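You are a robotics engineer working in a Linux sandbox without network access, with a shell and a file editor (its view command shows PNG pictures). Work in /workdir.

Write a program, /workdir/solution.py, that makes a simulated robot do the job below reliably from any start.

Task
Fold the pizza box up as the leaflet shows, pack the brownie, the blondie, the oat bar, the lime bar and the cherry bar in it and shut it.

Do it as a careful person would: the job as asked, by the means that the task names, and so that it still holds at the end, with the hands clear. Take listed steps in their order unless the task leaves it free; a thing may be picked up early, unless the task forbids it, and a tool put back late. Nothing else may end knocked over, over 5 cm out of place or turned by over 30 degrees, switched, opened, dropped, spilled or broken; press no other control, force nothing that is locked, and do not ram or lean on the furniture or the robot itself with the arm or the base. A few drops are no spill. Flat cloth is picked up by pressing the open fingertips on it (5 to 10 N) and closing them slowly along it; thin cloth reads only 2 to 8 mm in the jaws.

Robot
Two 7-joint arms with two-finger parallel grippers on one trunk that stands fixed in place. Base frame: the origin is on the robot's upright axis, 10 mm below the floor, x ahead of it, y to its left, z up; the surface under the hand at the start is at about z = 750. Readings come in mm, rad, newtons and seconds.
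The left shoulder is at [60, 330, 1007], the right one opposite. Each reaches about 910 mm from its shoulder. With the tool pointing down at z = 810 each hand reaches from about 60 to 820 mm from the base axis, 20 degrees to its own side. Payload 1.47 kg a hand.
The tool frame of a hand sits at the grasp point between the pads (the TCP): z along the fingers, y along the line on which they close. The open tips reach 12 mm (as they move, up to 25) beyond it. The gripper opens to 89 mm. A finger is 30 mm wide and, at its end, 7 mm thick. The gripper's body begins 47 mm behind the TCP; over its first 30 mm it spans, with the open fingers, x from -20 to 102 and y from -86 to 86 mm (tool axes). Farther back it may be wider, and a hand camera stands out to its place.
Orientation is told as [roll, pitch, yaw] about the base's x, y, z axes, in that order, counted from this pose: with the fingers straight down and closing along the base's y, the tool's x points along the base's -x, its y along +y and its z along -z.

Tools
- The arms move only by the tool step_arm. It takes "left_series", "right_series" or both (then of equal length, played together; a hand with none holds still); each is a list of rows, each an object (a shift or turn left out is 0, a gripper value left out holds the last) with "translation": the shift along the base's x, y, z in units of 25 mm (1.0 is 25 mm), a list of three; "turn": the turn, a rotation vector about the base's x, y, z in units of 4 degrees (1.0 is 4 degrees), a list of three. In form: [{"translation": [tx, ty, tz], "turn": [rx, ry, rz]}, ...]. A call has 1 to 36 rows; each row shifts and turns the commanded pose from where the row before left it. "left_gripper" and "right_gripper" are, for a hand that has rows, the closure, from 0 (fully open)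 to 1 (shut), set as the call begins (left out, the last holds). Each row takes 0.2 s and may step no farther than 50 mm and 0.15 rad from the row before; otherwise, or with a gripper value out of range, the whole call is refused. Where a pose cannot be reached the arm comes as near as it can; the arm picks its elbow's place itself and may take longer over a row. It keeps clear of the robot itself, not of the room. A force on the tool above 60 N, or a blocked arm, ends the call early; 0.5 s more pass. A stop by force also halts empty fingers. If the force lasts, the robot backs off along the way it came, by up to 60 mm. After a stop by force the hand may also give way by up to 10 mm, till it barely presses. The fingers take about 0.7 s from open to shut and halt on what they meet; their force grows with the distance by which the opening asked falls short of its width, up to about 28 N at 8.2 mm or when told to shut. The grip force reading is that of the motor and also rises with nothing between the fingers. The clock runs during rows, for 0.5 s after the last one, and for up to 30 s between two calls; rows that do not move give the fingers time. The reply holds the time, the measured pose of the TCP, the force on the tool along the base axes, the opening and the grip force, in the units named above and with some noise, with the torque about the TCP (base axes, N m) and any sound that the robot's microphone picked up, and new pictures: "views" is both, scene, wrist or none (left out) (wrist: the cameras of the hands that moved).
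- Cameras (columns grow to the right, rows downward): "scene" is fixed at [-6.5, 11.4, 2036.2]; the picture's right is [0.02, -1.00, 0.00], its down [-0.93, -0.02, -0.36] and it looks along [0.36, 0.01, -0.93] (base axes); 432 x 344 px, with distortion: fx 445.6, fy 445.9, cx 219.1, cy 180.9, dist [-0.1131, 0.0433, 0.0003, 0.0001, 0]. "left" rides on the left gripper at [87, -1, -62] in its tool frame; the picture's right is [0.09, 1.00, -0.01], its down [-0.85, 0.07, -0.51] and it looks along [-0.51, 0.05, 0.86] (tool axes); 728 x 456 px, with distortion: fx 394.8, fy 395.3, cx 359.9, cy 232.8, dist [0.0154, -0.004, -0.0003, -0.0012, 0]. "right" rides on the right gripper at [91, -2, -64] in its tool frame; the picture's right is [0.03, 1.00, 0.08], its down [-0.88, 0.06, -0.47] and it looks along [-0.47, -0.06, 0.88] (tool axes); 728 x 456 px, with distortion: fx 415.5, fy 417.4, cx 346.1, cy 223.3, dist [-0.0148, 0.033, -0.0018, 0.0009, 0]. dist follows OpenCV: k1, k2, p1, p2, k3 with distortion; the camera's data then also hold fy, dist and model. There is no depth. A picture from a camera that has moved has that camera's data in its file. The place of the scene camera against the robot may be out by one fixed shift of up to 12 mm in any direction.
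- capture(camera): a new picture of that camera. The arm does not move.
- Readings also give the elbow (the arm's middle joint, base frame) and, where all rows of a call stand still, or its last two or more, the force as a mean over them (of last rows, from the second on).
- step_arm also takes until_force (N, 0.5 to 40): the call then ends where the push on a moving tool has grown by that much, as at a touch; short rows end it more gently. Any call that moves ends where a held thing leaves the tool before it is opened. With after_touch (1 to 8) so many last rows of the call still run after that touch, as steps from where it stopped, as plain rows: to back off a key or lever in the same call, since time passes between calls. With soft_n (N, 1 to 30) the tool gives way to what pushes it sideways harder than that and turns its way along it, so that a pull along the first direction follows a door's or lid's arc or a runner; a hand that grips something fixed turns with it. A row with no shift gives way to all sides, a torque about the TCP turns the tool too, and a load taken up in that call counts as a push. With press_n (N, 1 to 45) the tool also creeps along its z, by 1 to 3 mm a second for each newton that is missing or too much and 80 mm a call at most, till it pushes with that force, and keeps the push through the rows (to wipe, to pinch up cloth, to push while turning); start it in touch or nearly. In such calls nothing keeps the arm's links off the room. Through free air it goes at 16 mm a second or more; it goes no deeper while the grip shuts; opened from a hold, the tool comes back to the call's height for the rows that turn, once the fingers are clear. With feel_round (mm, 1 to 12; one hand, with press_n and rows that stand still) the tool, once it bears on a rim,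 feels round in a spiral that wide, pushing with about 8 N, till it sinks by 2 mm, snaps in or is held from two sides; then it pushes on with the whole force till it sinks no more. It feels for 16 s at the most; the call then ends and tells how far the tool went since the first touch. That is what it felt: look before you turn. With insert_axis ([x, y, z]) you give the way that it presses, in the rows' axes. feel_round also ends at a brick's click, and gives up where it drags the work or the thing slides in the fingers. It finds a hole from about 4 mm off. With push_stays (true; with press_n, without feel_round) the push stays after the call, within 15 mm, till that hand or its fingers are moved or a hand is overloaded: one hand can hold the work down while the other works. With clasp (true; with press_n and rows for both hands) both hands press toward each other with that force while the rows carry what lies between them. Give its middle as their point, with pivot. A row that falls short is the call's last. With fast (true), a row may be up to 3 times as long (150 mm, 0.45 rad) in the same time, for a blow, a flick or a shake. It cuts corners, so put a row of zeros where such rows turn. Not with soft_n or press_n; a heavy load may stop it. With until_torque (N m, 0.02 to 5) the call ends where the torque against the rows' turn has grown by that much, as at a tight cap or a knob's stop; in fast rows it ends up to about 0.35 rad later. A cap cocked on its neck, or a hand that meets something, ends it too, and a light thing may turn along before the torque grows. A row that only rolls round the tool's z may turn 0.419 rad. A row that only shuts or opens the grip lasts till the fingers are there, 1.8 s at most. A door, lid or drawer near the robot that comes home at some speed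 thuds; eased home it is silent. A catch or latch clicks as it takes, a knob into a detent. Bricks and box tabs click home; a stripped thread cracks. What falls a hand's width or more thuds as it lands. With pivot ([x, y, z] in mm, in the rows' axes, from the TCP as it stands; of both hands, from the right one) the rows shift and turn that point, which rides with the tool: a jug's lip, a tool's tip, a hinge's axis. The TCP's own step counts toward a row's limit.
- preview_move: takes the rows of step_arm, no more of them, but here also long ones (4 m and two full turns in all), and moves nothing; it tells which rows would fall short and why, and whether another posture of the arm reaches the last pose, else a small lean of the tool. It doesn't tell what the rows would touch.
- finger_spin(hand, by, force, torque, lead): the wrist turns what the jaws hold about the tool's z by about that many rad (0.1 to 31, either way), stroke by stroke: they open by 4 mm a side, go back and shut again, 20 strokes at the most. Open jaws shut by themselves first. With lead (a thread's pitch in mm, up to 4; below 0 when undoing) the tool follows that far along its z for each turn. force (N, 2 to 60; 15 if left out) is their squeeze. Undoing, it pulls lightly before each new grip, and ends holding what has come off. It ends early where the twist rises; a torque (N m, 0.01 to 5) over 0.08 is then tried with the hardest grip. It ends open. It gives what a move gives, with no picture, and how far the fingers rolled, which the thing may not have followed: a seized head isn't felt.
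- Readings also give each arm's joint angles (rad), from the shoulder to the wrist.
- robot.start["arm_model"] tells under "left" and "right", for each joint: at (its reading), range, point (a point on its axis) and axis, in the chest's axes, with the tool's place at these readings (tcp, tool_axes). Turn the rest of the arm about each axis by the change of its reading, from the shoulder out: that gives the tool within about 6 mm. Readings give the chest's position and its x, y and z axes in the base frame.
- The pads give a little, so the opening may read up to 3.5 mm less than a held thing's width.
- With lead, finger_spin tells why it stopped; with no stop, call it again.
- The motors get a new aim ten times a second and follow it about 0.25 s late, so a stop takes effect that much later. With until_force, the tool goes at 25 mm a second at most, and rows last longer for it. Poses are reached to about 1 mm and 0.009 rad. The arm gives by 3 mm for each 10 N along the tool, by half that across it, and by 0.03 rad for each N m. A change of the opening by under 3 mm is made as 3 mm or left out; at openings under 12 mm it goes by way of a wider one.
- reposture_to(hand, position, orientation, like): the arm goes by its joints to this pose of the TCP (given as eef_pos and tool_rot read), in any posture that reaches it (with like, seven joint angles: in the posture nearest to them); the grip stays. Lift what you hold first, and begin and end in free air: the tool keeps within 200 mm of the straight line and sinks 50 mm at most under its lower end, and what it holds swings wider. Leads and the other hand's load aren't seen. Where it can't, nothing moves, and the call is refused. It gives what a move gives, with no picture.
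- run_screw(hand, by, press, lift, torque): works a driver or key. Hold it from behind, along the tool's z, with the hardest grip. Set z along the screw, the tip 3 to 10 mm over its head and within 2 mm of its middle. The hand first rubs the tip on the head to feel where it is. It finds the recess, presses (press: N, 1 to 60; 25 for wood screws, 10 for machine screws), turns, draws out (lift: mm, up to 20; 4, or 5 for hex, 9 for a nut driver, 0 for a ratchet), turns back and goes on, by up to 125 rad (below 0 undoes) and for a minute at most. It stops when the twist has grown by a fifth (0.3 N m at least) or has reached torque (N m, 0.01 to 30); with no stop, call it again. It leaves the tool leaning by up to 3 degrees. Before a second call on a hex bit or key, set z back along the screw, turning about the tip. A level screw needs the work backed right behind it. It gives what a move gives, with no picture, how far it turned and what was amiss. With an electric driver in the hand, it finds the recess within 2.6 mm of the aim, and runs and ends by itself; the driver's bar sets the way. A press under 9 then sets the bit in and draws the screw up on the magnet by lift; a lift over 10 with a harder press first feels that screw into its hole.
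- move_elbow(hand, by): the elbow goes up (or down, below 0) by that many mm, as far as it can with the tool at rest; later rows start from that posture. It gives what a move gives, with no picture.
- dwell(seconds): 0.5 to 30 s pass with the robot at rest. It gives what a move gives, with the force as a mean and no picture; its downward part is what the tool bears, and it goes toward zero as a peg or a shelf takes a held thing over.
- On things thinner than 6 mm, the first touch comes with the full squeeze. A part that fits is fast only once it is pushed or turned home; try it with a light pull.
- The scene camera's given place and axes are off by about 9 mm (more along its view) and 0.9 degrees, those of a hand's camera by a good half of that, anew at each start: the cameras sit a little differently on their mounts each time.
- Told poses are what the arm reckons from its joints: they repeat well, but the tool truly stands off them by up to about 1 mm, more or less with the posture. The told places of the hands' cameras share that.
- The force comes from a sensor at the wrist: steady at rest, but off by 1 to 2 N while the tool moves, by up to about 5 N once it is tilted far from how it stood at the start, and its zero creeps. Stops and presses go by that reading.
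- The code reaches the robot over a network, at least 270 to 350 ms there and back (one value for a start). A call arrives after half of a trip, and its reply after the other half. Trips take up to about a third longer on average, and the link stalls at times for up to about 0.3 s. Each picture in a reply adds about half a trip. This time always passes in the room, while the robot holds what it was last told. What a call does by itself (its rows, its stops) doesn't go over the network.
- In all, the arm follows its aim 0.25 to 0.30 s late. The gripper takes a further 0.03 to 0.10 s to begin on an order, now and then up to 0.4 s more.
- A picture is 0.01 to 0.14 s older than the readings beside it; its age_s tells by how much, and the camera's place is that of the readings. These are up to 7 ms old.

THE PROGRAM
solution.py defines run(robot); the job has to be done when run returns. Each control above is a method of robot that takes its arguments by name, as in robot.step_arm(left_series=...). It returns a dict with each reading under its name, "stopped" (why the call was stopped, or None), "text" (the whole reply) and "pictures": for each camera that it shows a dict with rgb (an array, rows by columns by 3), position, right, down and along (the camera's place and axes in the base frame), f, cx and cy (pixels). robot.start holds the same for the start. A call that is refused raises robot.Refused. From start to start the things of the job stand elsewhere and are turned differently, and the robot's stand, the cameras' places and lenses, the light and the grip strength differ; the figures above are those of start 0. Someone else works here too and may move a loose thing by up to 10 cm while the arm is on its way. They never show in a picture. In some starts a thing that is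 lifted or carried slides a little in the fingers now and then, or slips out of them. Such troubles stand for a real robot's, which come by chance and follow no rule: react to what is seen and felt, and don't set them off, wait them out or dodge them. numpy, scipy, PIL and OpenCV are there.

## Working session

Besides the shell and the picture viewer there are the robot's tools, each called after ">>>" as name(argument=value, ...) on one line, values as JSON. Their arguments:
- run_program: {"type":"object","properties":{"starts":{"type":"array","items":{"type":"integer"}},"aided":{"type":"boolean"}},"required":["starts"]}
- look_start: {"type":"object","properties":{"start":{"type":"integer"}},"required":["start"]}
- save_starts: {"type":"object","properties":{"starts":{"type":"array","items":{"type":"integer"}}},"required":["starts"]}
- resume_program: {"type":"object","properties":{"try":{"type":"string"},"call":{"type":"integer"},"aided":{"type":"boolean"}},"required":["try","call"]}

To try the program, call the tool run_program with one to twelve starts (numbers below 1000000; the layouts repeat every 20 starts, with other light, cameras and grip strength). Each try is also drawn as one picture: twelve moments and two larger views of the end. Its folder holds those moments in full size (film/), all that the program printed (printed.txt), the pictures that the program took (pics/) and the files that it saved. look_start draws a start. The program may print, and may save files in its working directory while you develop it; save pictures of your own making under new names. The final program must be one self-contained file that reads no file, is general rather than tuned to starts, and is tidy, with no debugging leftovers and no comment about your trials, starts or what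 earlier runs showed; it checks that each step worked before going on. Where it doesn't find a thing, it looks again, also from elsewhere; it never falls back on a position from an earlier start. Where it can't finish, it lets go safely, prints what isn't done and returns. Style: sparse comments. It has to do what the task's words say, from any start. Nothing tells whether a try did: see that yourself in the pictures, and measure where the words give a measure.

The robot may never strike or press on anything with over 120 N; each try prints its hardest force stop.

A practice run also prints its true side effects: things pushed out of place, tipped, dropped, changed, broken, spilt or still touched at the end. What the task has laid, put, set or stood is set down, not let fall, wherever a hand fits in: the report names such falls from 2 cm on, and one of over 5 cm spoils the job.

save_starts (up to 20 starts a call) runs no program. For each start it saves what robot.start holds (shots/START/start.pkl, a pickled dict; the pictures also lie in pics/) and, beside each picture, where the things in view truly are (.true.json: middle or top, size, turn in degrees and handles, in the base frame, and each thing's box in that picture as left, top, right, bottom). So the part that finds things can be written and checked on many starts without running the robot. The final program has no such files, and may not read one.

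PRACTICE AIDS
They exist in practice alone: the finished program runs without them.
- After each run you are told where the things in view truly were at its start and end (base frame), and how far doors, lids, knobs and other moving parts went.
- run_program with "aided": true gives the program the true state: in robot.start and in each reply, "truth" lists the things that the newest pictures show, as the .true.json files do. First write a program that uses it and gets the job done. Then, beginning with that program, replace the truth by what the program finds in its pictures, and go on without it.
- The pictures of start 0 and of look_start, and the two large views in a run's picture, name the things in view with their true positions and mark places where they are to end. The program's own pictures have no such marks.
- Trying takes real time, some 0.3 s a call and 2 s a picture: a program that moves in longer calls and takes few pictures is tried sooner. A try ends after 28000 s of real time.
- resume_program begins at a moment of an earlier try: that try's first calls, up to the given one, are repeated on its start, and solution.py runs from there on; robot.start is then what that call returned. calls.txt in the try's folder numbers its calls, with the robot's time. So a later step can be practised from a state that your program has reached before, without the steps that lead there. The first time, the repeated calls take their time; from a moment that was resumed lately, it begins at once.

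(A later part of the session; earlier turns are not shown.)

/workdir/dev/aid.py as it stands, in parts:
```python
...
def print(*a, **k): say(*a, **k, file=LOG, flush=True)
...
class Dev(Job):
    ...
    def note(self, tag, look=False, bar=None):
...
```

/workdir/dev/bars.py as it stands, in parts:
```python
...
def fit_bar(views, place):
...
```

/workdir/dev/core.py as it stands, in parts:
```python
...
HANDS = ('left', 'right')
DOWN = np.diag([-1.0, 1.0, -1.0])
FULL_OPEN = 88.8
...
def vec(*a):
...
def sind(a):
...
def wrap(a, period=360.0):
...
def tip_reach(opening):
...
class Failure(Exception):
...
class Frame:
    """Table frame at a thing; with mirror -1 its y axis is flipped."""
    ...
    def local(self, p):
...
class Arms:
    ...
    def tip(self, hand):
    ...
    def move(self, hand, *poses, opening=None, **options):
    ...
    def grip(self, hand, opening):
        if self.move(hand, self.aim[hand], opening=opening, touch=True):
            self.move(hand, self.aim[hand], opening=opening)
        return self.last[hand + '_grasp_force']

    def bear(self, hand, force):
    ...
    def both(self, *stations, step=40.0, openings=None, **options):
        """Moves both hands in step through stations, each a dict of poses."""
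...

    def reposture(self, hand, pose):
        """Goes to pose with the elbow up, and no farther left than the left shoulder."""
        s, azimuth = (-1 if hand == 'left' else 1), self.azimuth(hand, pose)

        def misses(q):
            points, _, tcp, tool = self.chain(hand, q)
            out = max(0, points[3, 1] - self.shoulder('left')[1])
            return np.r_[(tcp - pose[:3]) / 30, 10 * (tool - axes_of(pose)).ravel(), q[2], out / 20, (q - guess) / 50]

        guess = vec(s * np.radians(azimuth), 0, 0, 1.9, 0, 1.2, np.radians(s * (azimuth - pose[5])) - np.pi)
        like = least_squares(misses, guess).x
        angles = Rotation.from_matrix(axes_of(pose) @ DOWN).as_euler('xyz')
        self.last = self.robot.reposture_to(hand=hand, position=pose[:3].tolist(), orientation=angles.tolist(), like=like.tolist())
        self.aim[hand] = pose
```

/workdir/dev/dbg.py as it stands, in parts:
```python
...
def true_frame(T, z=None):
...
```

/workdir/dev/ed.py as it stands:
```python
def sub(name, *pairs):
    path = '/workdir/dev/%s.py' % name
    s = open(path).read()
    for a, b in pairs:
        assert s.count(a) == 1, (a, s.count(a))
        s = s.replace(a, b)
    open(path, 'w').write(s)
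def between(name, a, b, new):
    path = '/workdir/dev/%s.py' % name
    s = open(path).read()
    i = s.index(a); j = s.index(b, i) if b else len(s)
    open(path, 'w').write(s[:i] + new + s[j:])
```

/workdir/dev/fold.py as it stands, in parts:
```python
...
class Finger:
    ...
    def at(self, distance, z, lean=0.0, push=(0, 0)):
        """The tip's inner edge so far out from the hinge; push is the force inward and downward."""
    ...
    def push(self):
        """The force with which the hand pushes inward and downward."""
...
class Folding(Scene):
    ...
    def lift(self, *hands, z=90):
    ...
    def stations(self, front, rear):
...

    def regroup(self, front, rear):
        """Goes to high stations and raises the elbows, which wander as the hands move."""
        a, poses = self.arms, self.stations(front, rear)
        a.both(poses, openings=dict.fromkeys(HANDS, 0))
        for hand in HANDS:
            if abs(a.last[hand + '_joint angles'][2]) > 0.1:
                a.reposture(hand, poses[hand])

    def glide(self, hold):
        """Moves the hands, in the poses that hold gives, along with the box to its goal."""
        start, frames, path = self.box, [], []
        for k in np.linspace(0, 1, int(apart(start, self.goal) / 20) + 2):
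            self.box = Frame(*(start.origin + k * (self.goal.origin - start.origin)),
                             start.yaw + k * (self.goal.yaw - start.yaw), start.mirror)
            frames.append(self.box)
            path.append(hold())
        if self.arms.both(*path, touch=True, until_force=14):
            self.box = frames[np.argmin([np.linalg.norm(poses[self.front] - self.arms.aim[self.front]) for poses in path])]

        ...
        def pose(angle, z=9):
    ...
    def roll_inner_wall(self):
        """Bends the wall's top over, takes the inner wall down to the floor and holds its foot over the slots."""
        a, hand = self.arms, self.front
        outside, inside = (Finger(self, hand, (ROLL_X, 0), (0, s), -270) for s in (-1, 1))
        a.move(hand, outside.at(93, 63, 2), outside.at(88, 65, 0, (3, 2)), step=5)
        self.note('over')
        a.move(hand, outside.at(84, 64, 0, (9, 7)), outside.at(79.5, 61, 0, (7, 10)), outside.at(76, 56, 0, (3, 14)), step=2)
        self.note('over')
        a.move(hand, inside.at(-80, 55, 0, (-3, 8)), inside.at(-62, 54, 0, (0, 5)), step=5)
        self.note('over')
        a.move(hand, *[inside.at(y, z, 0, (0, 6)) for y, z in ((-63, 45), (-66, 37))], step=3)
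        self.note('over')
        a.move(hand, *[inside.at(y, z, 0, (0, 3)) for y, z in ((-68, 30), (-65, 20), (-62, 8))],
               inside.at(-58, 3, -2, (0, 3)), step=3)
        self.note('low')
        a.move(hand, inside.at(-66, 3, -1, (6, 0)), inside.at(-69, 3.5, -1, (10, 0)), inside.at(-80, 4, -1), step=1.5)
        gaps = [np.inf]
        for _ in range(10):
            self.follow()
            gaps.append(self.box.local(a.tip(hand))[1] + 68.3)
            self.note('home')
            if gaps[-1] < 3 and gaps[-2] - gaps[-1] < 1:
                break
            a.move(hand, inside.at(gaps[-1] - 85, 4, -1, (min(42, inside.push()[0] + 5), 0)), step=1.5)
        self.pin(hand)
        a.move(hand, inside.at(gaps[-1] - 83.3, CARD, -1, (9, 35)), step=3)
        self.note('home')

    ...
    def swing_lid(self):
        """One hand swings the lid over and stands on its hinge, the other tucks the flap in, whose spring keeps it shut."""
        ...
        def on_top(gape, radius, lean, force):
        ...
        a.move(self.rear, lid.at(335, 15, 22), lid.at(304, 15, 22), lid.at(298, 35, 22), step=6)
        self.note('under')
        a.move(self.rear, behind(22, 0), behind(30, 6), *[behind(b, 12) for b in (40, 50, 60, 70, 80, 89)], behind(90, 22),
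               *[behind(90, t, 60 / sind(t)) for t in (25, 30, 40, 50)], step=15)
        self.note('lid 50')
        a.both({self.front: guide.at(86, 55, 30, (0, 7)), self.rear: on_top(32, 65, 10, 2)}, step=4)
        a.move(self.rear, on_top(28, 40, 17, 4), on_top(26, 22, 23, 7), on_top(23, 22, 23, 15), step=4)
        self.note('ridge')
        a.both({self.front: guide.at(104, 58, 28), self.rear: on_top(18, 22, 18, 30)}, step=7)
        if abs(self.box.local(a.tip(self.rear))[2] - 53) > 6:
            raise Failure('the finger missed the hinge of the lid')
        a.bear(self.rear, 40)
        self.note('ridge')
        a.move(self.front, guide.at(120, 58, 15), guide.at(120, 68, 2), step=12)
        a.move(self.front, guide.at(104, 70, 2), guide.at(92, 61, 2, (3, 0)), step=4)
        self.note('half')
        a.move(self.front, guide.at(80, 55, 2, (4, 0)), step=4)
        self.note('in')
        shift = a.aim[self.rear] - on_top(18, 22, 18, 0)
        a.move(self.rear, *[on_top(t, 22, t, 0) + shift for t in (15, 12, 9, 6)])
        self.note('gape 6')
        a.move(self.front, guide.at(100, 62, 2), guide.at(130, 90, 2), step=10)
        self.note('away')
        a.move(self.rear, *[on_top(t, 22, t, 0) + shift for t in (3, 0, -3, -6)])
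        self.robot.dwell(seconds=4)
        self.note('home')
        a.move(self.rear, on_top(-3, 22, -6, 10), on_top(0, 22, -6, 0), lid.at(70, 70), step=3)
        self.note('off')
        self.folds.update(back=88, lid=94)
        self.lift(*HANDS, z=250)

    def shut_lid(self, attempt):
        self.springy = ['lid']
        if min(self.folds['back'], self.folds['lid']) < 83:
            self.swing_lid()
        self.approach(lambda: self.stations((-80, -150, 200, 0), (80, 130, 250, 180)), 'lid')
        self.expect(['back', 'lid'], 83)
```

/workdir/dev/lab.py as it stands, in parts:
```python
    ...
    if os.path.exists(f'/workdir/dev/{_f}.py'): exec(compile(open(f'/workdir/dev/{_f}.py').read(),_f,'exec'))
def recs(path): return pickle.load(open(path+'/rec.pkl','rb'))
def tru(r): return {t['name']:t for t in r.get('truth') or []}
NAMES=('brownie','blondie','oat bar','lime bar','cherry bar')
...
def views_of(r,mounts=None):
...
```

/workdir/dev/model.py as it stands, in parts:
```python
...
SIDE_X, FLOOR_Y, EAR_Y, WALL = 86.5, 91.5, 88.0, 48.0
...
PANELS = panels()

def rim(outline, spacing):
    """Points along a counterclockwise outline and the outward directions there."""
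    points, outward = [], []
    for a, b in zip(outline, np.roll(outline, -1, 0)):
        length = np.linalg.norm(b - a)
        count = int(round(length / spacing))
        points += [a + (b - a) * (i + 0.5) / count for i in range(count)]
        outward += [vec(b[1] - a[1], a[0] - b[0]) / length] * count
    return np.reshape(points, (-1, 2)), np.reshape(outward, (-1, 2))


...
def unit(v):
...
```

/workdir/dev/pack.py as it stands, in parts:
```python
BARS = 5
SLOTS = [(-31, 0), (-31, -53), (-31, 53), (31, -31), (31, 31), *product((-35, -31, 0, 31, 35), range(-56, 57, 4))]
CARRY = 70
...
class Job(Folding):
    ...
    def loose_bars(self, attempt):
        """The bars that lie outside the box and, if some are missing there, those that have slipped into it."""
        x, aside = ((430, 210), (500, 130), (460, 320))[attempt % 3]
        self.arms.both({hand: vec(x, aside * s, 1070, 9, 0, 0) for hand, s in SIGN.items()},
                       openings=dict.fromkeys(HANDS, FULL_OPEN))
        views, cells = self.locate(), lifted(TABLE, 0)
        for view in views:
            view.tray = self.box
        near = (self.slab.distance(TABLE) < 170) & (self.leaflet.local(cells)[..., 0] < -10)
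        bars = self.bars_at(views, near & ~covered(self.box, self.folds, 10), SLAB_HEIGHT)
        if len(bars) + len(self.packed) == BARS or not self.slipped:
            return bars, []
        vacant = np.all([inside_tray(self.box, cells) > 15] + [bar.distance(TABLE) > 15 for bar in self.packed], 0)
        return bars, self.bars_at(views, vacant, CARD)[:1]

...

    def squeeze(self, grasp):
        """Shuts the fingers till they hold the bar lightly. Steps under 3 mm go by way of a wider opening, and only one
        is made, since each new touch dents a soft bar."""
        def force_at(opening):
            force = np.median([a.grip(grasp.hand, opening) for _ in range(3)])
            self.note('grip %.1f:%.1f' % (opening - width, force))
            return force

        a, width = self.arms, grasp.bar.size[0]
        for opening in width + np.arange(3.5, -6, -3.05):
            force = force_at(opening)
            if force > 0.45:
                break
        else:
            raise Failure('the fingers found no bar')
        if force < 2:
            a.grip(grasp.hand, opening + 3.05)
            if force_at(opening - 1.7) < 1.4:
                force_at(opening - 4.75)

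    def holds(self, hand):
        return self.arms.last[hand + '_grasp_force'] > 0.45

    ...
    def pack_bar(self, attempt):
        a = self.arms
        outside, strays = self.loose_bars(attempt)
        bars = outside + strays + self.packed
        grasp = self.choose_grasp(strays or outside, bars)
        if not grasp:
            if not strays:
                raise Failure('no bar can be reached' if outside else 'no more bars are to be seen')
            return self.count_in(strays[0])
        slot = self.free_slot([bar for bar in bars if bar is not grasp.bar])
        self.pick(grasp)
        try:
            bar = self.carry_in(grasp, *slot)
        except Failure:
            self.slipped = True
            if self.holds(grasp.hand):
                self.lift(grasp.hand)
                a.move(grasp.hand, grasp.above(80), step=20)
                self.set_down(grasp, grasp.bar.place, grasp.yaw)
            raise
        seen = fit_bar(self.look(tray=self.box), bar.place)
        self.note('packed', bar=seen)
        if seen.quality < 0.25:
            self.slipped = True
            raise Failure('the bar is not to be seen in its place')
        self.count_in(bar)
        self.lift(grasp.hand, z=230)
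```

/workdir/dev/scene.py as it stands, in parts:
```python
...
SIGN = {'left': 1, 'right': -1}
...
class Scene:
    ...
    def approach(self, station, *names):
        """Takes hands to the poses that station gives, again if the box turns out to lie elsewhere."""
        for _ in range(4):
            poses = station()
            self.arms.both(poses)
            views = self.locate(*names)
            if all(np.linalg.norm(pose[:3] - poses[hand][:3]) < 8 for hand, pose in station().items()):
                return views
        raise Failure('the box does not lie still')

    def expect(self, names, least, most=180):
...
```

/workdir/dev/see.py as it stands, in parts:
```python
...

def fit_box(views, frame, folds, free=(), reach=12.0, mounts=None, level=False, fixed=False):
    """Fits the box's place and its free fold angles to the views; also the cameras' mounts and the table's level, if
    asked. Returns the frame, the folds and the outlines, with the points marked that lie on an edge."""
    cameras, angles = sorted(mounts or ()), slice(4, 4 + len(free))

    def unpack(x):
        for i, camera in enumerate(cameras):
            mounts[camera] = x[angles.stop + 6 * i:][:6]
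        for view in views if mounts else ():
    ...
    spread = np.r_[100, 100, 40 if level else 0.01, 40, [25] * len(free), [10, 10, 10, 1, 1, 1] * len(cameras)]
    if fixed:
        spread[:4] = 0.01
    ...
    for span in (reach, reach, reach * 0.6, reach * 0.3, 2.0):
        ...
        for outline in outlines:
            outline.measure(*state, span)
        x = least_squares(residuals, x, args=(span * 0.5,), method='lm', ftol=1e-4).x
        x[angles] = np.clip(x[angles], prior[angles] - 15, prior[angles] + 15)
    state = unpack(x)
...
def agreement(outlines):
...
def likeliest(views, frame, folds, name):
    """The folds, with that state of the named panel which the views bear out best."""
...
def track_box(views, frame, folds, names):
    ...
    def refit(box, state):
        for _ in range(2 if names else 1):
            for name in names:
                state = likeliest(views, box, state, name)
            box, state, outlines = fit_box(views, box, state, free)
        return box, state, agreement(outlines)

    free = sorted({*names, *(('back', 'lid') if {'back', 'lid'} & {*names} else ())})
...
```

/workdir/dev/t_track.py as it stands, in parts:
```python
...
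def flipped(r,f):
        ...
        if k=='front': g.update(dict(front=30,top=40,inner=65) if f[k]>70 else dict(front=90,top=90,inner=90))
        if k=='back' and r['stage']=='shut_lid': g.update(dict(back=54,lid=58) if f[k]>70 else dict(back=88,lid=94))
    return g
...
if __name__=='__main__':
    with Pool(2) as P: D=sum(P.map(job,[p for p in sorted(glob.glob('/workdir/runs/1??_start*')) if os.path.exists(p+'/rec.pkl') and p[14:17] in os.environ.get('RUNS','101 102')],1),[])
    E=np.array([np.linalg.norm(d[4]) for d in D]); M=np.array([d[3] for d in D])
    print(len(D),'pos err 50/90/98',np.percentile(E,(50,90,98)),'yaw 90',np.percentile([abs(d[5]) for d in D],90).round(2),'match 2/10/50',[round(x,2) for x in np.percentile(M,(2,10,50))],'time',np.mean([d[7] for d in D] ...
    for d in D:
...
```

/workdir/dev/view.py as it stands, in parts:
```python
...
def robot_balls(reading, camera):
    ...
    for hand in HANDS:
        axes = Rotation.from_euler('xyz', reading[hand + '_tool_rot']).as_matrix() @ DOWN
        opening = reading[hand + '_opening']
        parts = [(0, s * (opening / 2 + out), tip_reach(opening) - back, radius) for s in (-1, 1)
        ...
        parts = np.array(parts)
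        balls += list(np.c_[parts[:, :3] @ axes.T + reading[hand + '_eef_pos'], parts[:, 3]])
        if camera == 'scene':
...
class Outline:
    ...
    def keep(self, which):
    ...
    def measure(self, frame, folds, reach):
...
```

```bash
cd /workdir && f() { cut -c1-230 | sed 's/  */ /g'; }; echo == 2; grep -B4 -A9 'FAILED' runs/105_start2/log.txt | f; sed -n '/^shut_lid/,$p' runs/105_start2/log.txt | f; echo == 7; grep -B3 -A4 'FAILED' runs/105_start7/log.txt | cut -c1-600 | sed 's/  */ /g'; echo == 21;  sed -n '/^shut_lid/,$p' runs/105_start21/log.txt | f
```

```text
== 2
 packed [ 29.6 -32. 3. ] q 0.51 ('brownie', array([-1.2, -0.8]), 1, array([-4.7, 0.1]))
pack_bar 
 L39 t=987 ok 0.72 moved 2.1 err [ 0.2 -1. ] 0.0 
 hover [269.7 8.7 12. ] q 0.75 ('oat bar', array([-0.3, -1.5]), 1, array([-4.4, 1.5]))
 grip 3.5:0.0 grip 0.5:9.0FAILED Failure('stopped in row 7 (left hand): the held thing left the tool; the commanded pose is now the measured one') [('pack_bar', 1541), ('carry_in', 1517), ('move', 139)] []
 failed [217.1 4.4 75.7] F[-1 0 0] 
pack_bar 1
 L42 t=1039 ok 0.85 moved 0.8 err [ 0.1 -0.3] 0.1 b:-4 l:22
 L43 t=1047 ok 0.66 moved 1.5 err [ 1.1 -0.7] 0.0 
 hover [249.5 5.2 12. ] q 0.74 ('oat bar', array([ 0.1, -2.2]), 1, array([-4.3, 2.7]))
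 grip 3.5:0.1 grip 0.5:8.2 L45 t=1082 ok 0.66 moved 5.9 err [ 4.8 -0.8] 0.7 
 set [31.6 31.3 11.6] F[-2 0 2] 
 packed [32.6 28.3 3. ] q 0.84 ('oat bar', array([ 1. , -1.4]), 0, array([-2. , -1.9]))
shut_lid 
shut_lid 
 L47 t=1112 ok 0.72 moved 2.8 err [0.5 0.6] -0.3 l:23 b:-8
 under [ -3.3 -99.8 47. ] F[-4 -1 25] [ 0.3 313.3 29.5] F[-2 0 0] 
 lid 50 [ -3.1 -99.8 47. ] F[-3 0 24] bw=91 lid=48 
 ridge [ -1.8 -99.6 45.7] F[-1 -1 5] [-0.2 87. 52.1] F[-3 -1 14] lid=67 
 ridge [ -0.7 -117.3 50.8] F[0 1 0] [-0.2 88.3 51.3] F[-1 0 40] bw=89 lid=75 
 half [ 0.1 -105.4 60.3] F[ 1 -2 0] [-0.3 90.8 51.1] F[-1 4 42] Lbe=93 Rbe=93 bw=86 lid=77 fl=80 
 in [ -0.1 -93.1 54.5] F[ 0 -2 0] [-0.4 90.7 51.1] F[-1 3 41] fl=99 
 gape 6 [ -1. -95.4 52.2] F[ 1 -5 0] [-0.4 87.6 51. ] F[ 0 5 42] bw=89 lid=83 
 away [-0.6 86.5 50.3] F[ 1 1 40] lid=85 fl=94 
 home [-0.4 86.1 52.9] F[-1 7 50] Lbe=100 Rbe=100 bw=91 
 off [ 1.1 86.5 70.2] F[-2 0 0] Lbe=93 Rbe=93 bw=87 lid=88 fl=90 
 L48 t=1189 ok 0.71 moved 4.9 err [ 1.9 -1.9] 0.0 l:90 b:85
== 7
 packed [-31.5 -0.7 3. ] q 0.67 ('brownie', array([0.6, 1.4]), 1, array([-2.1, -2.7]))
pack_bar 
 L30 t=843 ok 0.92 moved 0.5 err [0.2 0.6] -0.2 
FAILED Failure('a pose is out of reach') [('pack_bar', 1539), ('pick', 1488), ('move', 139)] ['right hand out of reach, approached as far as the arm can: row 4 (row 4: joint 1 at its end (1 is at the shoulder); short by 8.0 mm and 0.0 rad)']
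 failed 
pack_bar 1
 L32 t=880 ok 0.88 moved 2.2 err [-0.1 0.1] -0.0 b:4 l:12
 L33 t=887 ok 0.87 moved 1.3 err [0.1 0. ] -0.0 
== 21
shut_lid 
 L48 t=1092 ok 0.71 moved 3.5 err [-0.6 1.6] -0.5 l:11 b:5
 under [ -1.2 -99.9 47.1] F[-1 -1 19] [ -0.6 312.7 29.4] F[ 0 -2 -1] 
 lid 50 [ -1.2 -100. 47.1] F[-1 -1 18] bw=91 lid=48 
 ridge [ -0.9 -98.5 46. ] F[ 0 -1 2] [-1.3 87.3 52.5] F[-1 0 14] lid=67 
 ridge [ 0.7 -116.5 52.3] F[-1 0 0] [-1.7 88.1 50.8] F[ 1 -1 38] lid=74 
 half [ 0.6 -105.2 62.3] F[-1 0 0] [-1.8 88.2 50.4] F[ 0 -1 38] lid=82 fl=55 
 in [ 1.4 -95.2 57. ] F[-1 -9 3] [-1.9 91.2 50. ] F[ 0 5 40] Lbe=96 fw=90 bw=88 lid=90 fl=27 
 gape 6 [ 1.3 -95.4 57. ] F[ -1 -10 4] [-2. 91.1 50. ] F[ 1 9 42] 
 away [-2.9 87.8 50. ] F[ 1 3 39] bw=91 lid=86 fl=39 
 home [-3.6 84.2 52. ] F[ 0 3 46] Lbe=100 Rbe=100 fl=26 
 off [-0.4 84.7 70.2] F[-1 -1 0] Lbe=92 Rbe=94 bw=56 lid=56 
 L49 t=1166 ok 0.51 moved 14.4 err [-1.2 24.7] 0.1 lid=54 fl=41 l:23 b:86
 L50 t=1181 ok 0.46 moved 1.8 err [-1.6 26.2] 0.0 l:22 b:87
FAILED Failure('the lid stands at 22 degrees') [] []
 failed 
shut_lid 1
 L52 t=1215 ok 0.63 moved 5.2 err [-0.6 21.3] -0.1 l:24 b:80
 L53 t=1244 ok 0.82 moved 20.1 err [-0.9 1.5] -0.2 l:50 b:56
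 L54 t=1260 ok 0.73 moved 1.4 err [-1.5 0.6] -0.3 l:51 b:54
 under [ -2.1 -99.6 46.9] F[-2 -1 22] [ -0.4 312.9 29.4] F[ 0 -1 -1] 
 lid 50 [ -2.1 -99.6 46.8] F[-2 -1 21] Lbe=95 bw=81 lid=61 
 ridge [ -1.2 -98.5 44.3] F[-1 0 0] [ 0.4 86.5 55.4] F[-1 0 19] Lbe=92 bw=86 lid=73 
 ridge [ -0.5 -117.2 51. ] F[-1 0 0] [-0. 87.1 53.1] F[ 3 -2 38] Lbe=90 Rbe=91 lid=78 
 half [ -0.1 -105.8 60.9] F[-1 -2 -1] [-0.3 87.5 53.2] F[ 1 0 40] fl=73 
 in [ 0.3 -93.1 54.9] F[-1 -3 -1] [-0.4 87.7 53.1] F[ 1 0 40] fl=94 
 gape 6 [ 0.8 -92.7 55.3] F[-1 0 -1] [-2.3 86.2 50.8] F[ 3 0 37] bw=87 lid=89 fl=89 
 away [-2.4 86.2 50.8] F[ 2 0 37] 
 home [-2.5 84.6 50.3] F[ 1 2 40] bw=89 lid=93 fl=86 
 off [-0.8 85.1 70.7] F[-1 0 0] 
 L55 t=1331 ok 0.77 moved 5.2 err [0.8 0.4] -0.3 l:94 b:89
```

```bash
cd /workdir && f() { cut -c1-260 | sed 's/  */ /g'; }; echo == 12; sed -n '/^lock_front/,/^crease_wings/p' runs/105_start12/log.txt | f; grep -n ELBOW runs/105_start*/log.txt | sed 's/\[-\?[ 0-9].*F\[[^]]*\]//' | f | head -20; tail -n 6 runs/105_start12/log.txt | f
```

```text
== 12
lock_front 
 L14 t=389 ok 0.72 moved 2.0 err [0.6 1.1] 0.1 f:44
 raised [ -49.5 -107.6 42.2] F[ 2 -10 -2] [-51.9 52. 4.2] F[-2 -2 46] Lfe=105 Rfe=105 fw=91 
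 raised [ -49.7 -106.8 42.2] F[ 0 -3 -2] [-51.9 52.9 4.5] F[-2 -2 46] Rfe=104 
 over [ -49.3 -103. 65.6] F[ 0 -3 0] [-51.8 53.1 4.5] F[-2 -2 46] Lfe=96 Rfe=98 
 over [-49.7 -90.2 56.6] F[ 1 -2 10] [-51.7 53.2 4.5] F[-2 -1 46] Lfe=110 Rfe=110 wt=47 iw=32 
 over [-50.1 -48.6 54.2] F[ 0 -3 4] [-51.7 53.3 4.5] F[-2 -1 46] Lfe=107 Rfe=107 wt=59 iw=30 
 over [-50.4 -48.7 44.4] F[-6 -1 21] [-51.6 53.4 4.5] F[-1 -1 46] wt=75 iw=35 
FAILED Failure('stopped in row 8 (left hand): the force on the tool passed its limit at 61 N (the readings are from after the stop); the commanded pose is no [('lock_front', 1189), ('roll_inner_wall', 1165), ('move', 139)] []
 failed [-47.9 -48.7 42.9] F[1 0 3] [-49.7 53.8 5. ] F[0 1 8] Lfe=90 Rfe=90 fw=79 wt=78 iw=39 
lock_front 1
 L16 t=452 ok 0.92 moved 5.0 err [1. 0.9] -0.2 fw=52 iw=23 f:52
 L17 t=465 ok 0.66 moved 0.7 err [0.9 1.2] -0.1 wt=46 f:52
 raised [ -50.2 -107.9 41.9] F[ 1 -11 0] [-52.4 52.5 4.2] F[-1 0 48] Lfe=109 Rfe=109 fw=91 
 raised [ -50. -107.3 42.5] F[-1 -3 -1] [-52.4 53.5 4.2] F[-1 1 49] Lfe=100 Rfe=100 
 over [ -50.6 -102.9 64.8] F[ 0 -1 1] [-52.4 53.5 4.2] F[-1 1 48] Lfe=96 fw=74 wt=47 
 over [-53.2 -92.5 52.7] F[-1 -1 8] [-52.4 53.5 4.2] F[-1 1 48] fw=77 wt=75 iw=29 
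 over [-52.8 -48.5 52.1] F[ 0 -1 2] [-52.3 53.6 4.2] F[-1 1 48] fw=90 wt=68 
 over [-52. -51.6 35.1] F[0 0 4] [-52.3 53.6 4.2] F[-1 1 48] Lfe=94 Rfe=94 wt=94 iw=37 
 low [-51.4 -44.1 3.4] F[ 0 -1 5] [-52.3 53.5 4.2] F[-1 1 48] wt=98 iw=53 
 home [-51.3 -58.3 4. ] F[-1 12 0] [-52.4 53.5 4.2] F[-1 -1 48] Lfe=90 Rfe=90 wt=78 iw=90 
 home [-50.9 -61.8 3.7] F[ 1 13 2] [-52.4 53.5 4.1] F[-1 -2 47] wt=73 iw=99 
 home [-51.2 -67.3 3.4] F[ 1 12 3] [-52.4 53.5 4.1] F[ 0 -3 47] wt=70 iw=109 
 home [-51.7 -68.7 3.4] F[ 1 18 0] [-52.4 53.5 4.2] F[ 0 -4 46] wt=71 
 home [-51.6 -68.8 3.1] F[-1 25 1] [-52.4 53.5 4.2] F[ 0 -7 45] 
 home [-51.6 -69.3 2.4] F[ 2 10 33] [-52.3 52.8 4.3] F[ 1 -8 44] wt=78 iw=103 
 latched [-51.7 -69.1 2.2] F[ 2 7 33] [ 54.7 -96.6 54.6] F[-1 -4 31] wt=80 iw=100 ['heard: click, click']
 latched [-51.7 -69.1 2.2] F[ 2 7 33] [ 54.6 -96.6 54.4] F[ 0 -5 39] wt=82 iw=98 
 latched [-52.2 -62.2 6.5] F[0 0 0] [ 54.9 -95.1 52.7] F[-1 -4 38] wt=94 iw=86 
 L18 t=542 ok 0.71 moved 3.5 err [1.9 1.4] -0.4 f:88
crease_wings 
runs/105_start12/log.txt:7: loaded ['ELBOW 383']
runs/105_start12/log.txt:124: failed ['ELBOW 442']
 off [ 0.3 85.2 69.6] F[ 0 0 -1] Lbe=92 Rbe=92 bw=88 lid=94 fl=85 
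FAILED Failure('stopped in row 27 (left hand): the arm was blocked (forearm on something outside); the commanded pose is now the measured one') [('shut_lid', 1345), ('approach', 834)] []
 failed ['ELBOW 442']
shut_lid 1
 L50 t=1284 ok 0.82 moved 1.5 err [ 1.9 -1.1] -0.3 l:97 b:86
 L51 t=1300 ok 0.72 moved 1.1 err [ 2.1 -0.2] -0.3 l:95 b:87
```

```bash
cd /workdir; python3 - <<'E'
exec(open('/workdir/dev/lab.py').read())
for s in (2,4,7,12,21,3):
    R=recs('/workdir/runs/105_start%d'%s); out={}
    for r in R:
        if r['stage'] not in ('pack_bar','shut_lid'): continue
        G=true_frame(r['T'],r['box'][2])
        for n in NAMES:
            if G and n in r['T']: t=r['T'][n]; out[n]='%s %s w%d y%d'%(n[:3],np.int32(np.round(G.local(t['centre']))),t['size'][0],wrap(t['yaw']-G.yaw,90))
    print(s,' | '.join(out.values()))
E
grep -h -o 'grip.*' runs/105_start*/log.txt | sed 's/  L.*//; s/FAILED.*//; s/grip //g; s/  */ /g' | paste -sd'|'; ls runs/105_start2/film
```

```text
2 bro [ 31 -33  15] w48 y0 | blo [-31   4  14] w44 y0 | oat [32 28 14] w44 y0 | lim [-32 -57  14] w47 y1 | che [-31  53  14] w47 y0
4 bro [-32   1  14] w43 y-1 | blo [-32  54  14] w44 y-1 | oat [-33 -53  14] w44 y0 | lim [32 34 14] w47 y0 | che [ 31 -29  14] w47 y0
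7 bro [-31  -2  13] w41 y0 | blo [31 31 12] w44 y0 | oat [-31  54  13] w45 y0 | lim [ 32 -31  13] w46 y0 | che [-32 -55  13] w46 y0
12 bro [-30 -55  14] w45 y0 | blo [32 32 14] w42 y0 | oat [-30  50  13] w45 y0 | lim [-30  -2  14] w44 y1 | che [ 32 -31  14] w44 y0
21 bro [-32  51  14] w45 y0 | blo [-34 -56  13] w45 y0 | oat [ 30 -35  13] w47 y0 | lim [31 27 13] w46 y0 | che [-33  -2  13] w46 y-2
3 bro [-29 -55  13] w41 y0 | blo [ 32 -29  14] w44 y0 | oat [31 33 15] w47 y0 | lim [-29  -3  14] w41 y0 | che [-29  56  14] w41 y0
3.5:0.1 0.5:1.0 -1.2:4.3|3.5:0.4 0.5:0.8 -1.2:2.2|3.5:0.1 0.5:2.7|3.5:0.1 0.5:2.0|3.5:0.1 0.5:0.0 -2.6:5.0|3.5:0.0 0.5:1.0 -1.2:3.7|3.5:0.1 0.5:2.6|3.5:0.0 0.5:1.0 -1.2:5.6|3.5:0.1 0.5:1.3 -1.2:1.7|3.5:0.0 0.5:9.0|3.5:0.1 0.5:8.2|3.5:0.1 0.5:1.3 -1.2:3.1|3.5:0.0 0.5:1.0 -1.2:3.0|3.5:0.1 0.5:1.0 -1.2:1.4|3.5:0.1 0.5:2.4|3.5:0.0 0.5:1.4 -1.2:4.0|3.5:0.0 0.5:0.0 -2.6:3.9|3.5:0.0 0.5:1.2 -1.2:2.2|3.5:0.0 0.5:0.7 -1.2:2.8|3.5:0.0 0.5:0.2 -2.6:5.9|3.5:0.1 0.5:4.5|3.5:0.1 0.5:0.9 -1.2:1.5|3.5:0.0 0.5:2.1|3.5:0.1 0.5:1.0 -1.2:2.6|3.5:0.0 0.5:1.4 -1.2:2.5|3.5:0.1 0.5:1.2 -1.2:3.4|3.5:0.0 0.5:0.9 -1.2:1.4|3.5:0.0 0.5:0.9 -1.2:4.3|3.5:0.0 0.5:1.3 -1.2:2.6|3.5:0.1 0.5:1.0 -1.2:6.6|3.5:0.1 0.5:0.5 -1.2:3.1
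00_0s.png
01_97s.png
02_184s.png
03_380s.png
04_581s.png
05_712s.png
06_846s.png
07_922s.png
08_988s.png
09_1048s.png
10_1094s.png
11_1191s.png
```

```bash
cd /workdir && python3 dev/show.py 105_start2:48:lr 105_start2:47:r
```

```text
105_start2:48:lr {'top': 94, 'inner': 85, 'lid': 88, 'flap': 90}
105_start2:47:r {'top': 94, 'inner': 85, 'lid': 6, 'flap': 54}
```

View /workdir/v/b.png

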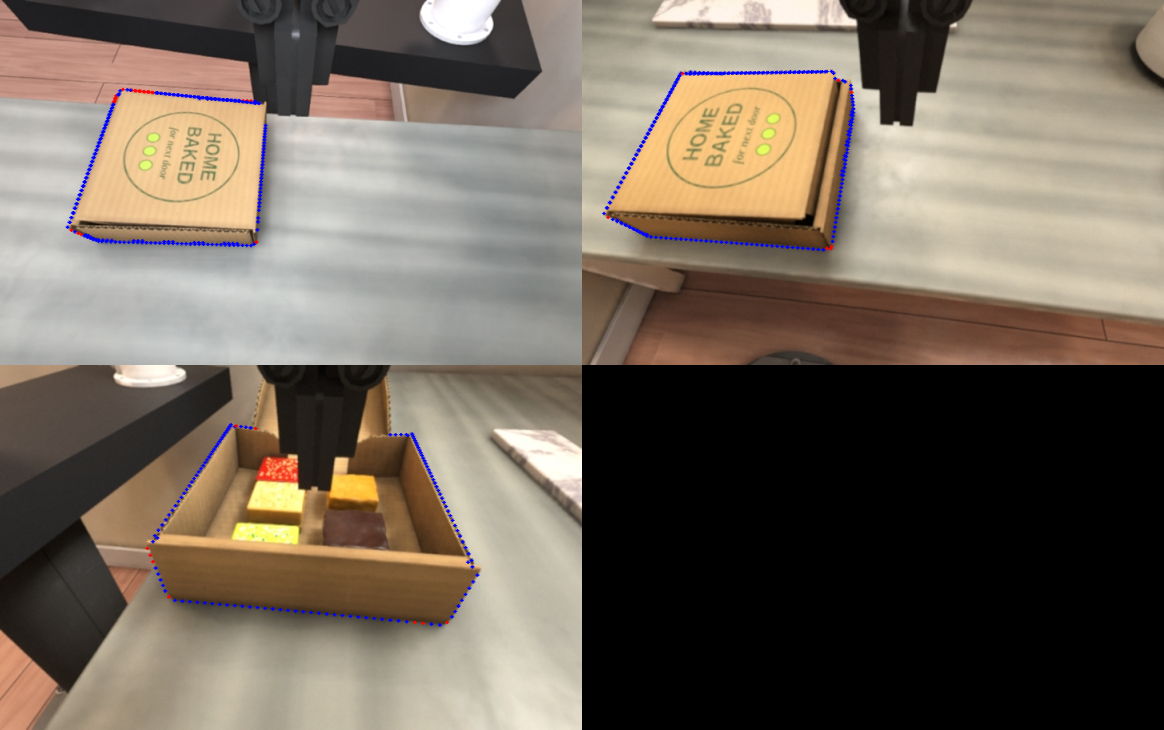

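```bash
cd /workdir && cat > dev/t_hover.py <<'E'
exec(open('/workdir/dev/lab.py').read())
if len(sys.argv)>1: exec(open(sys.argv[1]).read())
from multiprocessing import Pool
def job(p):
    out=[]; R=recs(p)
    for i,r in enumerate(R[:-2]):
        s=r['shots'][0][1]
        if r['stage']!='pack_bar' or 'free' in r: continue
        H=[h for h in HANDS if 50<s[h+'_opening']<70]
        F=Frame(*r['box'])
        if not H or F.local(s[H[0]+'_eef_pos'])[0]<120: continue
        h=H[0]; t=min([t for n,t in r['T'].items() if n in NAMES],key=lambda t:np.linalg.norm(np.array(t['centre'])-s[h+'_eef_pos']))
        vs=views_of(r)
        for v in vs: v.tray=F
        b=fit_bar(vs,vec(*t['centre'][:2],F.origin[2]+12))
        def ax(s): return Rotation.from_euler('xyz',s[h+'_tool_rot']).as_matrix()@DOWN
        A=ax(s); x=unit(A[:2,0]); y=unit(A[:2,1]); e=b.place[:2]-t['centre'][:2]
        lean=np.degrees(np.arccos(-A[2,2]))
        r2=R[i+1]; s2=r2['shots'][0][1]
        if t['name'] not in r2['T'] or s2[h+'_grasp_force']<.4 or t['name'] not in R[i+2]['T']: continue
        A2=ax(s2); tip=s2[h+'_eef_pos']+A2[:,2]*tip_reach(b.size[0])
        inhand=(r2['T'][t['name']]['centre']-tip)[:2]@unit(A2[:2,0])+4*sind(lean)
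        G=true_frame(r2['T'],F.origin[2]); F2=Frame(*R[i+2]['box'])
        out.append([lean,e@x,e@y,b.size[0]-t['size'][0],inhand,G.local(F2.origin)[1],(vec(*R[i+2]['T'][t['name']]['centre'])-r2['T'][t['name']]['centre'])[:2]@unit(A2[:2,0]),NAMES.index(t['name'])])
    return np.array(out).reshape(-1,8)
with Pool(2) as P: D=np.vstack(P.map(job,[p for p in sorted(glob.glob('/workdir/runs/1??_start*')) if os.path.exists(p+'/rec.pkl') and int(p[14:17])>=102],1))
print('lean ex ey dw inhand boxy setshift'); print(len(D),'mean',D.mean(0),'sd',D.std(0),'\nmin',D.min(0),'max',D.max(0))
for k in range(5): print(NAMES[k],D[D[:,7]==k].mean(0),D[D[:,7]==k].std(0))
print('lean>5',(D[:,0]>5).sum(),D[D[:,0]>5].mean(0),D[D[:,0]>5].std(0))
E
python3 dev/t_hover.py
```

```text
lean ex ey dw inhand boxy setshift
62 mean [  4.3  -0.9   0.1  -1.7 -16.7   1.    0.2   1.9] sd [ 7.1  1.3  0.8  1.  67.4  3.8  2.9  1.5] 
min [   0.    -5.5   -2.    -4.2 -277.2   -1.6  -13.1    0. ] max [25.9  1.7  2.2  0.2  4.9 17.5 10.1  4. ]
brownie [  6.3  -1.3   0.3  -2.5 -49.5   1.6   0.2   0. ] [  9.6   1.4   0.7   0.8 107.6   4.8   0.6   0. ]
blondie [ 2.  -0.9  0.2 -0.9  0.  -0.1  0.4  1. ] [3.8 0.9 0.7 0.4 1.9 0.8 3.2 0. ]
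oat bar [ 4.5 -0.6  0.  -2.8  0.7  1.5 -1.4  2. ] [6.1 1.  1.1 0.7 1.2 5.  3.9 0. ]
lime bar [ 3.6 -0.7  0.1 -1.1  1.6  0.8  0.7  3. ] [6.  1.8 0.7 0.6 1.4 3.  2.7 0. ]
cherry bar [  4.4  -0.6  -0.   -1.2 -20.6   0.8   1.    4. ] [ 6.7  1.1  0.7  0.5 72.9  2.8  2.9  0. ]
lean>5 18 [14.5 -0.2  0.3 -1.9  0.8  3.9 -0.3  1.9] [5.4 0.8 0.6 1.1 1.5 5.9 4.1 1.5]
```

```bash
cd /workdir && python3 - <<'E'
import sys; sys.path.insert(0,'dev')
from ed import *
sub('core', ("""        if self.move(hand, self.aim[hand], opening=opening, touch=True):
            self.move(hand, self.aim[hand], opening=opening)
        return self.last[hand + '_grasp_force']
""", """        for _ in range(4):
            if not self.move(hand, self.aim[hand], opening=opening, touch=True):
                return self.last[hand + '_grasp_force']
        raise Failure(self.last['stopped'])
"""),
("    def reposture(self", '''    def park(self, poses, opening):
        """Goes to high poses and raises the elbows, which wander as the hands move."""
        self.both(poses, openings=dict.fromkeys(HANDS, opening))
        for hand in HANDS:
            if abs(self.last[hand + '_joint angles'][2]) > 0.1:
                with suppress(self.robot.Refused):
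                    self.reposture(hand, poses[hand])

    def reposture(self'''))
between('fold', '    def regroup(', '    def glide(', '''    def regroup(self, front, rear):
        self.arms.park(self.stations(front, rear), 0)

''')
sub('fold',
("inside.at(-62, 54, 0, (0, 5)), step=5)", "inside.at(-59, 54.5, 0, (0, 4)), inside.at(-65, 53, 0, (0, 5)), step=4)"),
("((-63, 45), (-66, 37))", "((-66, 45), (-68, 37))"),
("""        self.note('over')
        a.move(hand, *[inside.at(y, z, 0, (0, 3)) for y, z in ((-68, 30),""", """        self.note('over')
        if inside.push()[1] > 17:
            raise Failure('the inner wall sticks on the ears')
        a.move(hand, *[inside.at(y, z, 0, (0, 3)) for y, z in ((-69, 30),"""),
("self.rear: on_top(18, 22, 18, 30)}", "self.rear: on_top(20, 22, 20, 30)}"),
("""        a.move(self.front, guide.at(120, 58, 15), guide.at(120, 68, 2), step=12)
        a.move(self.front, guide.at(104, 70, 2), guide.at(92, 61, 2, (3, 0)), step=4)
""", """        a.move(self.front, guide.at(122, 58, 12), guide.at(120, 66, -6), step=12)
        a.move(self.front, guide.at(104, 67, -6), guide.at(92, 57, -4, (3, 0)), step=4)
"""),
("a.move(self.front, guide.at(80, 55, 2, (4, 0)), step=4)", "a.move(self.front, guide.at(79, 55, 2, (4, 0)), step=4)"),
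("on_top(18, 22, 18, 0)", "on_top(20, 22, 20, 0)"),
("for t in (15, 12, 9, 6)]", "for t in (18, 15, 12, 9, 6)]"),
("""        self.lift(*HANDS, z=250)
""", """        self.lift(self.rear, z=250)
"""))
between('fold', '    def shut_lid(', None, '''    def shut_lid(self, attempt):
        a, self.springy = self.arms, ['lid']
        if min(self.folds['back'], self.folds['lid']) < 80:
            self.swing_lid()
        else:
            self.regroup((0, -110, 150, -270), (0, 200, 250, 270))
        a.move(self.front, *[self.box.pose((0, y, z), -270) for y, z in ((-130, 110), (-55, 110), (-55, 75))], step=20)
        touched = a.move(self.front, self.box.pose((0, -55, 38), -270), step=2, touch=True, until_force=4)
        height = self.box.local(a.tip(self.front))[2]
        self.note('pressed')
        self.lift(self.front, z=130)
        self.approach(lambda: self.stations((0, -150, 200, -270), (0, 200, 260, 270)), 'lid')
        self.expect(['back', 'lid'], 80)
        if not touched or height > WALL + 6:
            raise Failure('the lid is not flush with the walls')
''')
sub('pack', ("SLOTS = [(-31, 0), (-31, -53), (-31, 53), (31, -31), (31, 31), *product((-35, -31, 0, 31, 35), range(-56, 57, 4))]",
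 "SLOTS = [(-31, 5), (31, 5), (-31, -47), (31, -47), (0, 58), *product((-35, -31, 0, 31, 35), range(-50, 55, 4))]"),
("""        self.arms.both({hand: vec(x, aside * s, 1070, 9, 0, 0) for hand, s in SIGN.items()},
                       openings=dict.fromkeys(HANDS, FULL_OPEN))
""", """        self.arms.park({hand: vec(x, aside * s, 1070, 9, 0, 0) for hand, s in SIGN.items()}, FULL_OPEN)
"""),
("""        if seen.quality < 0.25:
""", """        if seen.quality < 0.25 or np.linalg.norm(seen.place - bar.place) > 8:
"""))
between('pack', '    def squeeze(', '    def holds(', '''    def squeeze(self, grasp):
        """Shuts the fingers in small steps till they hold the bar lightly; a soft bar gets three touches at most."""
        a, touches = self.arms, 0
        for opening in grasp.bar.size[0] + np.arange(3.2, -7, -1.3):
            force = a.grip(grasp.hand, opening)
            if force > 0.25:
                force = np.median([force, a.grip(grasp.hand, opening), a.grip(grasp.hand, opening)])
            self.note('grip %.1f:%.1f' % (opening - grasp.bar.size[0], force))
            touches += force > 0.45
            if force > 1.7 or touches == 3:
                return
            a.grip(grasp.hand, opening + 3.1)
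        raise Failure('the fingers found no bar')

''')
sub('model', ("def rim(outline", '''def carried_by(names):
    """Which panels move with the named ones."""
    moves = {None: False}
    for name, panel in PANELS.items():
        moves[name] = name in names or moves[panel[0]]
    return np.array([moves[name] for name in PANELS])


def rim(outline'''))
sub('see', ("level=False, fixed=False):", "level=False, fixed=False, ignored=()):"),
("""            outline.measure(*state, span)
        x = least""", """            outline.keep(~carried_by(ignored)[outline.panel])
            outline.measure(*state, span)
        x = least"""),
("np.clip(x[angles], prior[angles] - 15, prior[angles] + 15)", "np.clip(x[angles], np.maximum(prior[angles] - 15, 0), prior[angles] + 15)"),
("""        for _ in range(2 if names else 1):
            for name in names:
                state = likeliest(views, box, state, name)
            box, state, outlines = fit_box(views, box, state, free)
        return box, state, agreement(outlines)
""", """        if names:
            box = fit_box(views, box, state, ignored=free)[0]
        for name in names:
            state = likeliest(views, box, state, name)
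        box, state, outlines = fit_box(views, box, state, free)
        return box, state, agreement(outlines)
"""))
s=open('dev/t_track.py').read()
s=s.replace("if k=='back' and r['stage']=='shut_lid'","if k in ('back','lid') and r['stage']=='shut_lid'").replace("[round(x,2) for x in np.percentile(M,(2,10,50))]","np.percentile(M*100,(2,10,50))")
open('dev/t_track.py','w').write(s)
E
time RUNS=105 python3 dev/t_track.py same
```

```text
212 pos err 50/90/98 [1.4 2.8 5.6] yaw 90 0.51 match 2/10/50 [52.1 63.1 76.8] time 0.89
105_start12 9 fold_sides 0.87 [ 0.6 -0.3] {'far side': (93, 21)}
105_start2 9 fold_sides 0.66 [ 0.6 -1. ] {'far side': (97, 18)}
105_start2 17 crease_wings 0.71 [ 1.4 -1.5] {'near wing': (85, 60)}
105_start2 20 fold_flap 0.34 [ 6.4 -2.6] {'back': (53, 3)}
105_start2 22 fold_wings 0.61 [0.1 1.2] {'near wing': (114, 101)}
105_start2 42 pack_bar 0.77 [ 0.1 -0.3] {'lid': (22, 6)}
105_start2 45 pack_bar 0.66 [ 4.8 -0.8] {}
105_start21 9 fold_sides 0.75 [-0.6 -0.3] {'far side': (92, 13)}
105_start21 25 fold_flap 0.61 [5.3 2.3] {'back': (54, 5)}
105_start21 27 fold_wings 0.69 [-0.8  1.1] {'near wing': (108, 19)}
105_start21 49 shut_lid 0.51 [-1.2 24.8] {'lid': (22, 54)}
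105_start21 50 shut_lid 0.45 [-1.5 26.4] {'lid': (23, 54)}
105_start21 52 shut_lid 0.68 [ 0.2 21.3] {'lid': (29, 54)}
105_start3 9 fold_sides 0.65 [1.6 2.3] {'far side': (95, 22)}
105_start3 19 raise_back 0.84 [2.  4.8] {}
105_start3 24 fold_wings 0.73 [0.6 3.2] {'near wing': (99, 18), 'far wing': (98, 19)}
105_start3 31 pack_bar 0.69 [2.6 3.5] {}
105_start4 9 fold_sides 0.64 [-0.3  0.5] {'far side': (93, 21)}
105_start4 22 fold_wings 0.66 [-0.   0.6] {'near wing': (106, 23), 'far wing': (101, 19)}
105_start7 9 fold_sides 0.64 [-0.  -0.1] {'far side': (94, 20)}
105_start7 24 fold_wings 0.66 [1.3 1.3] {'near wing': (100, 25), 'far wing': (102, 19)}
105_start7 25 fold_wings 0.66 [1.3 1.4] {'near wing': (99, 25), 'far wing': (100, 19)}
real	1m46.349s
user	3m6.519s
sys	0m0.635s
```

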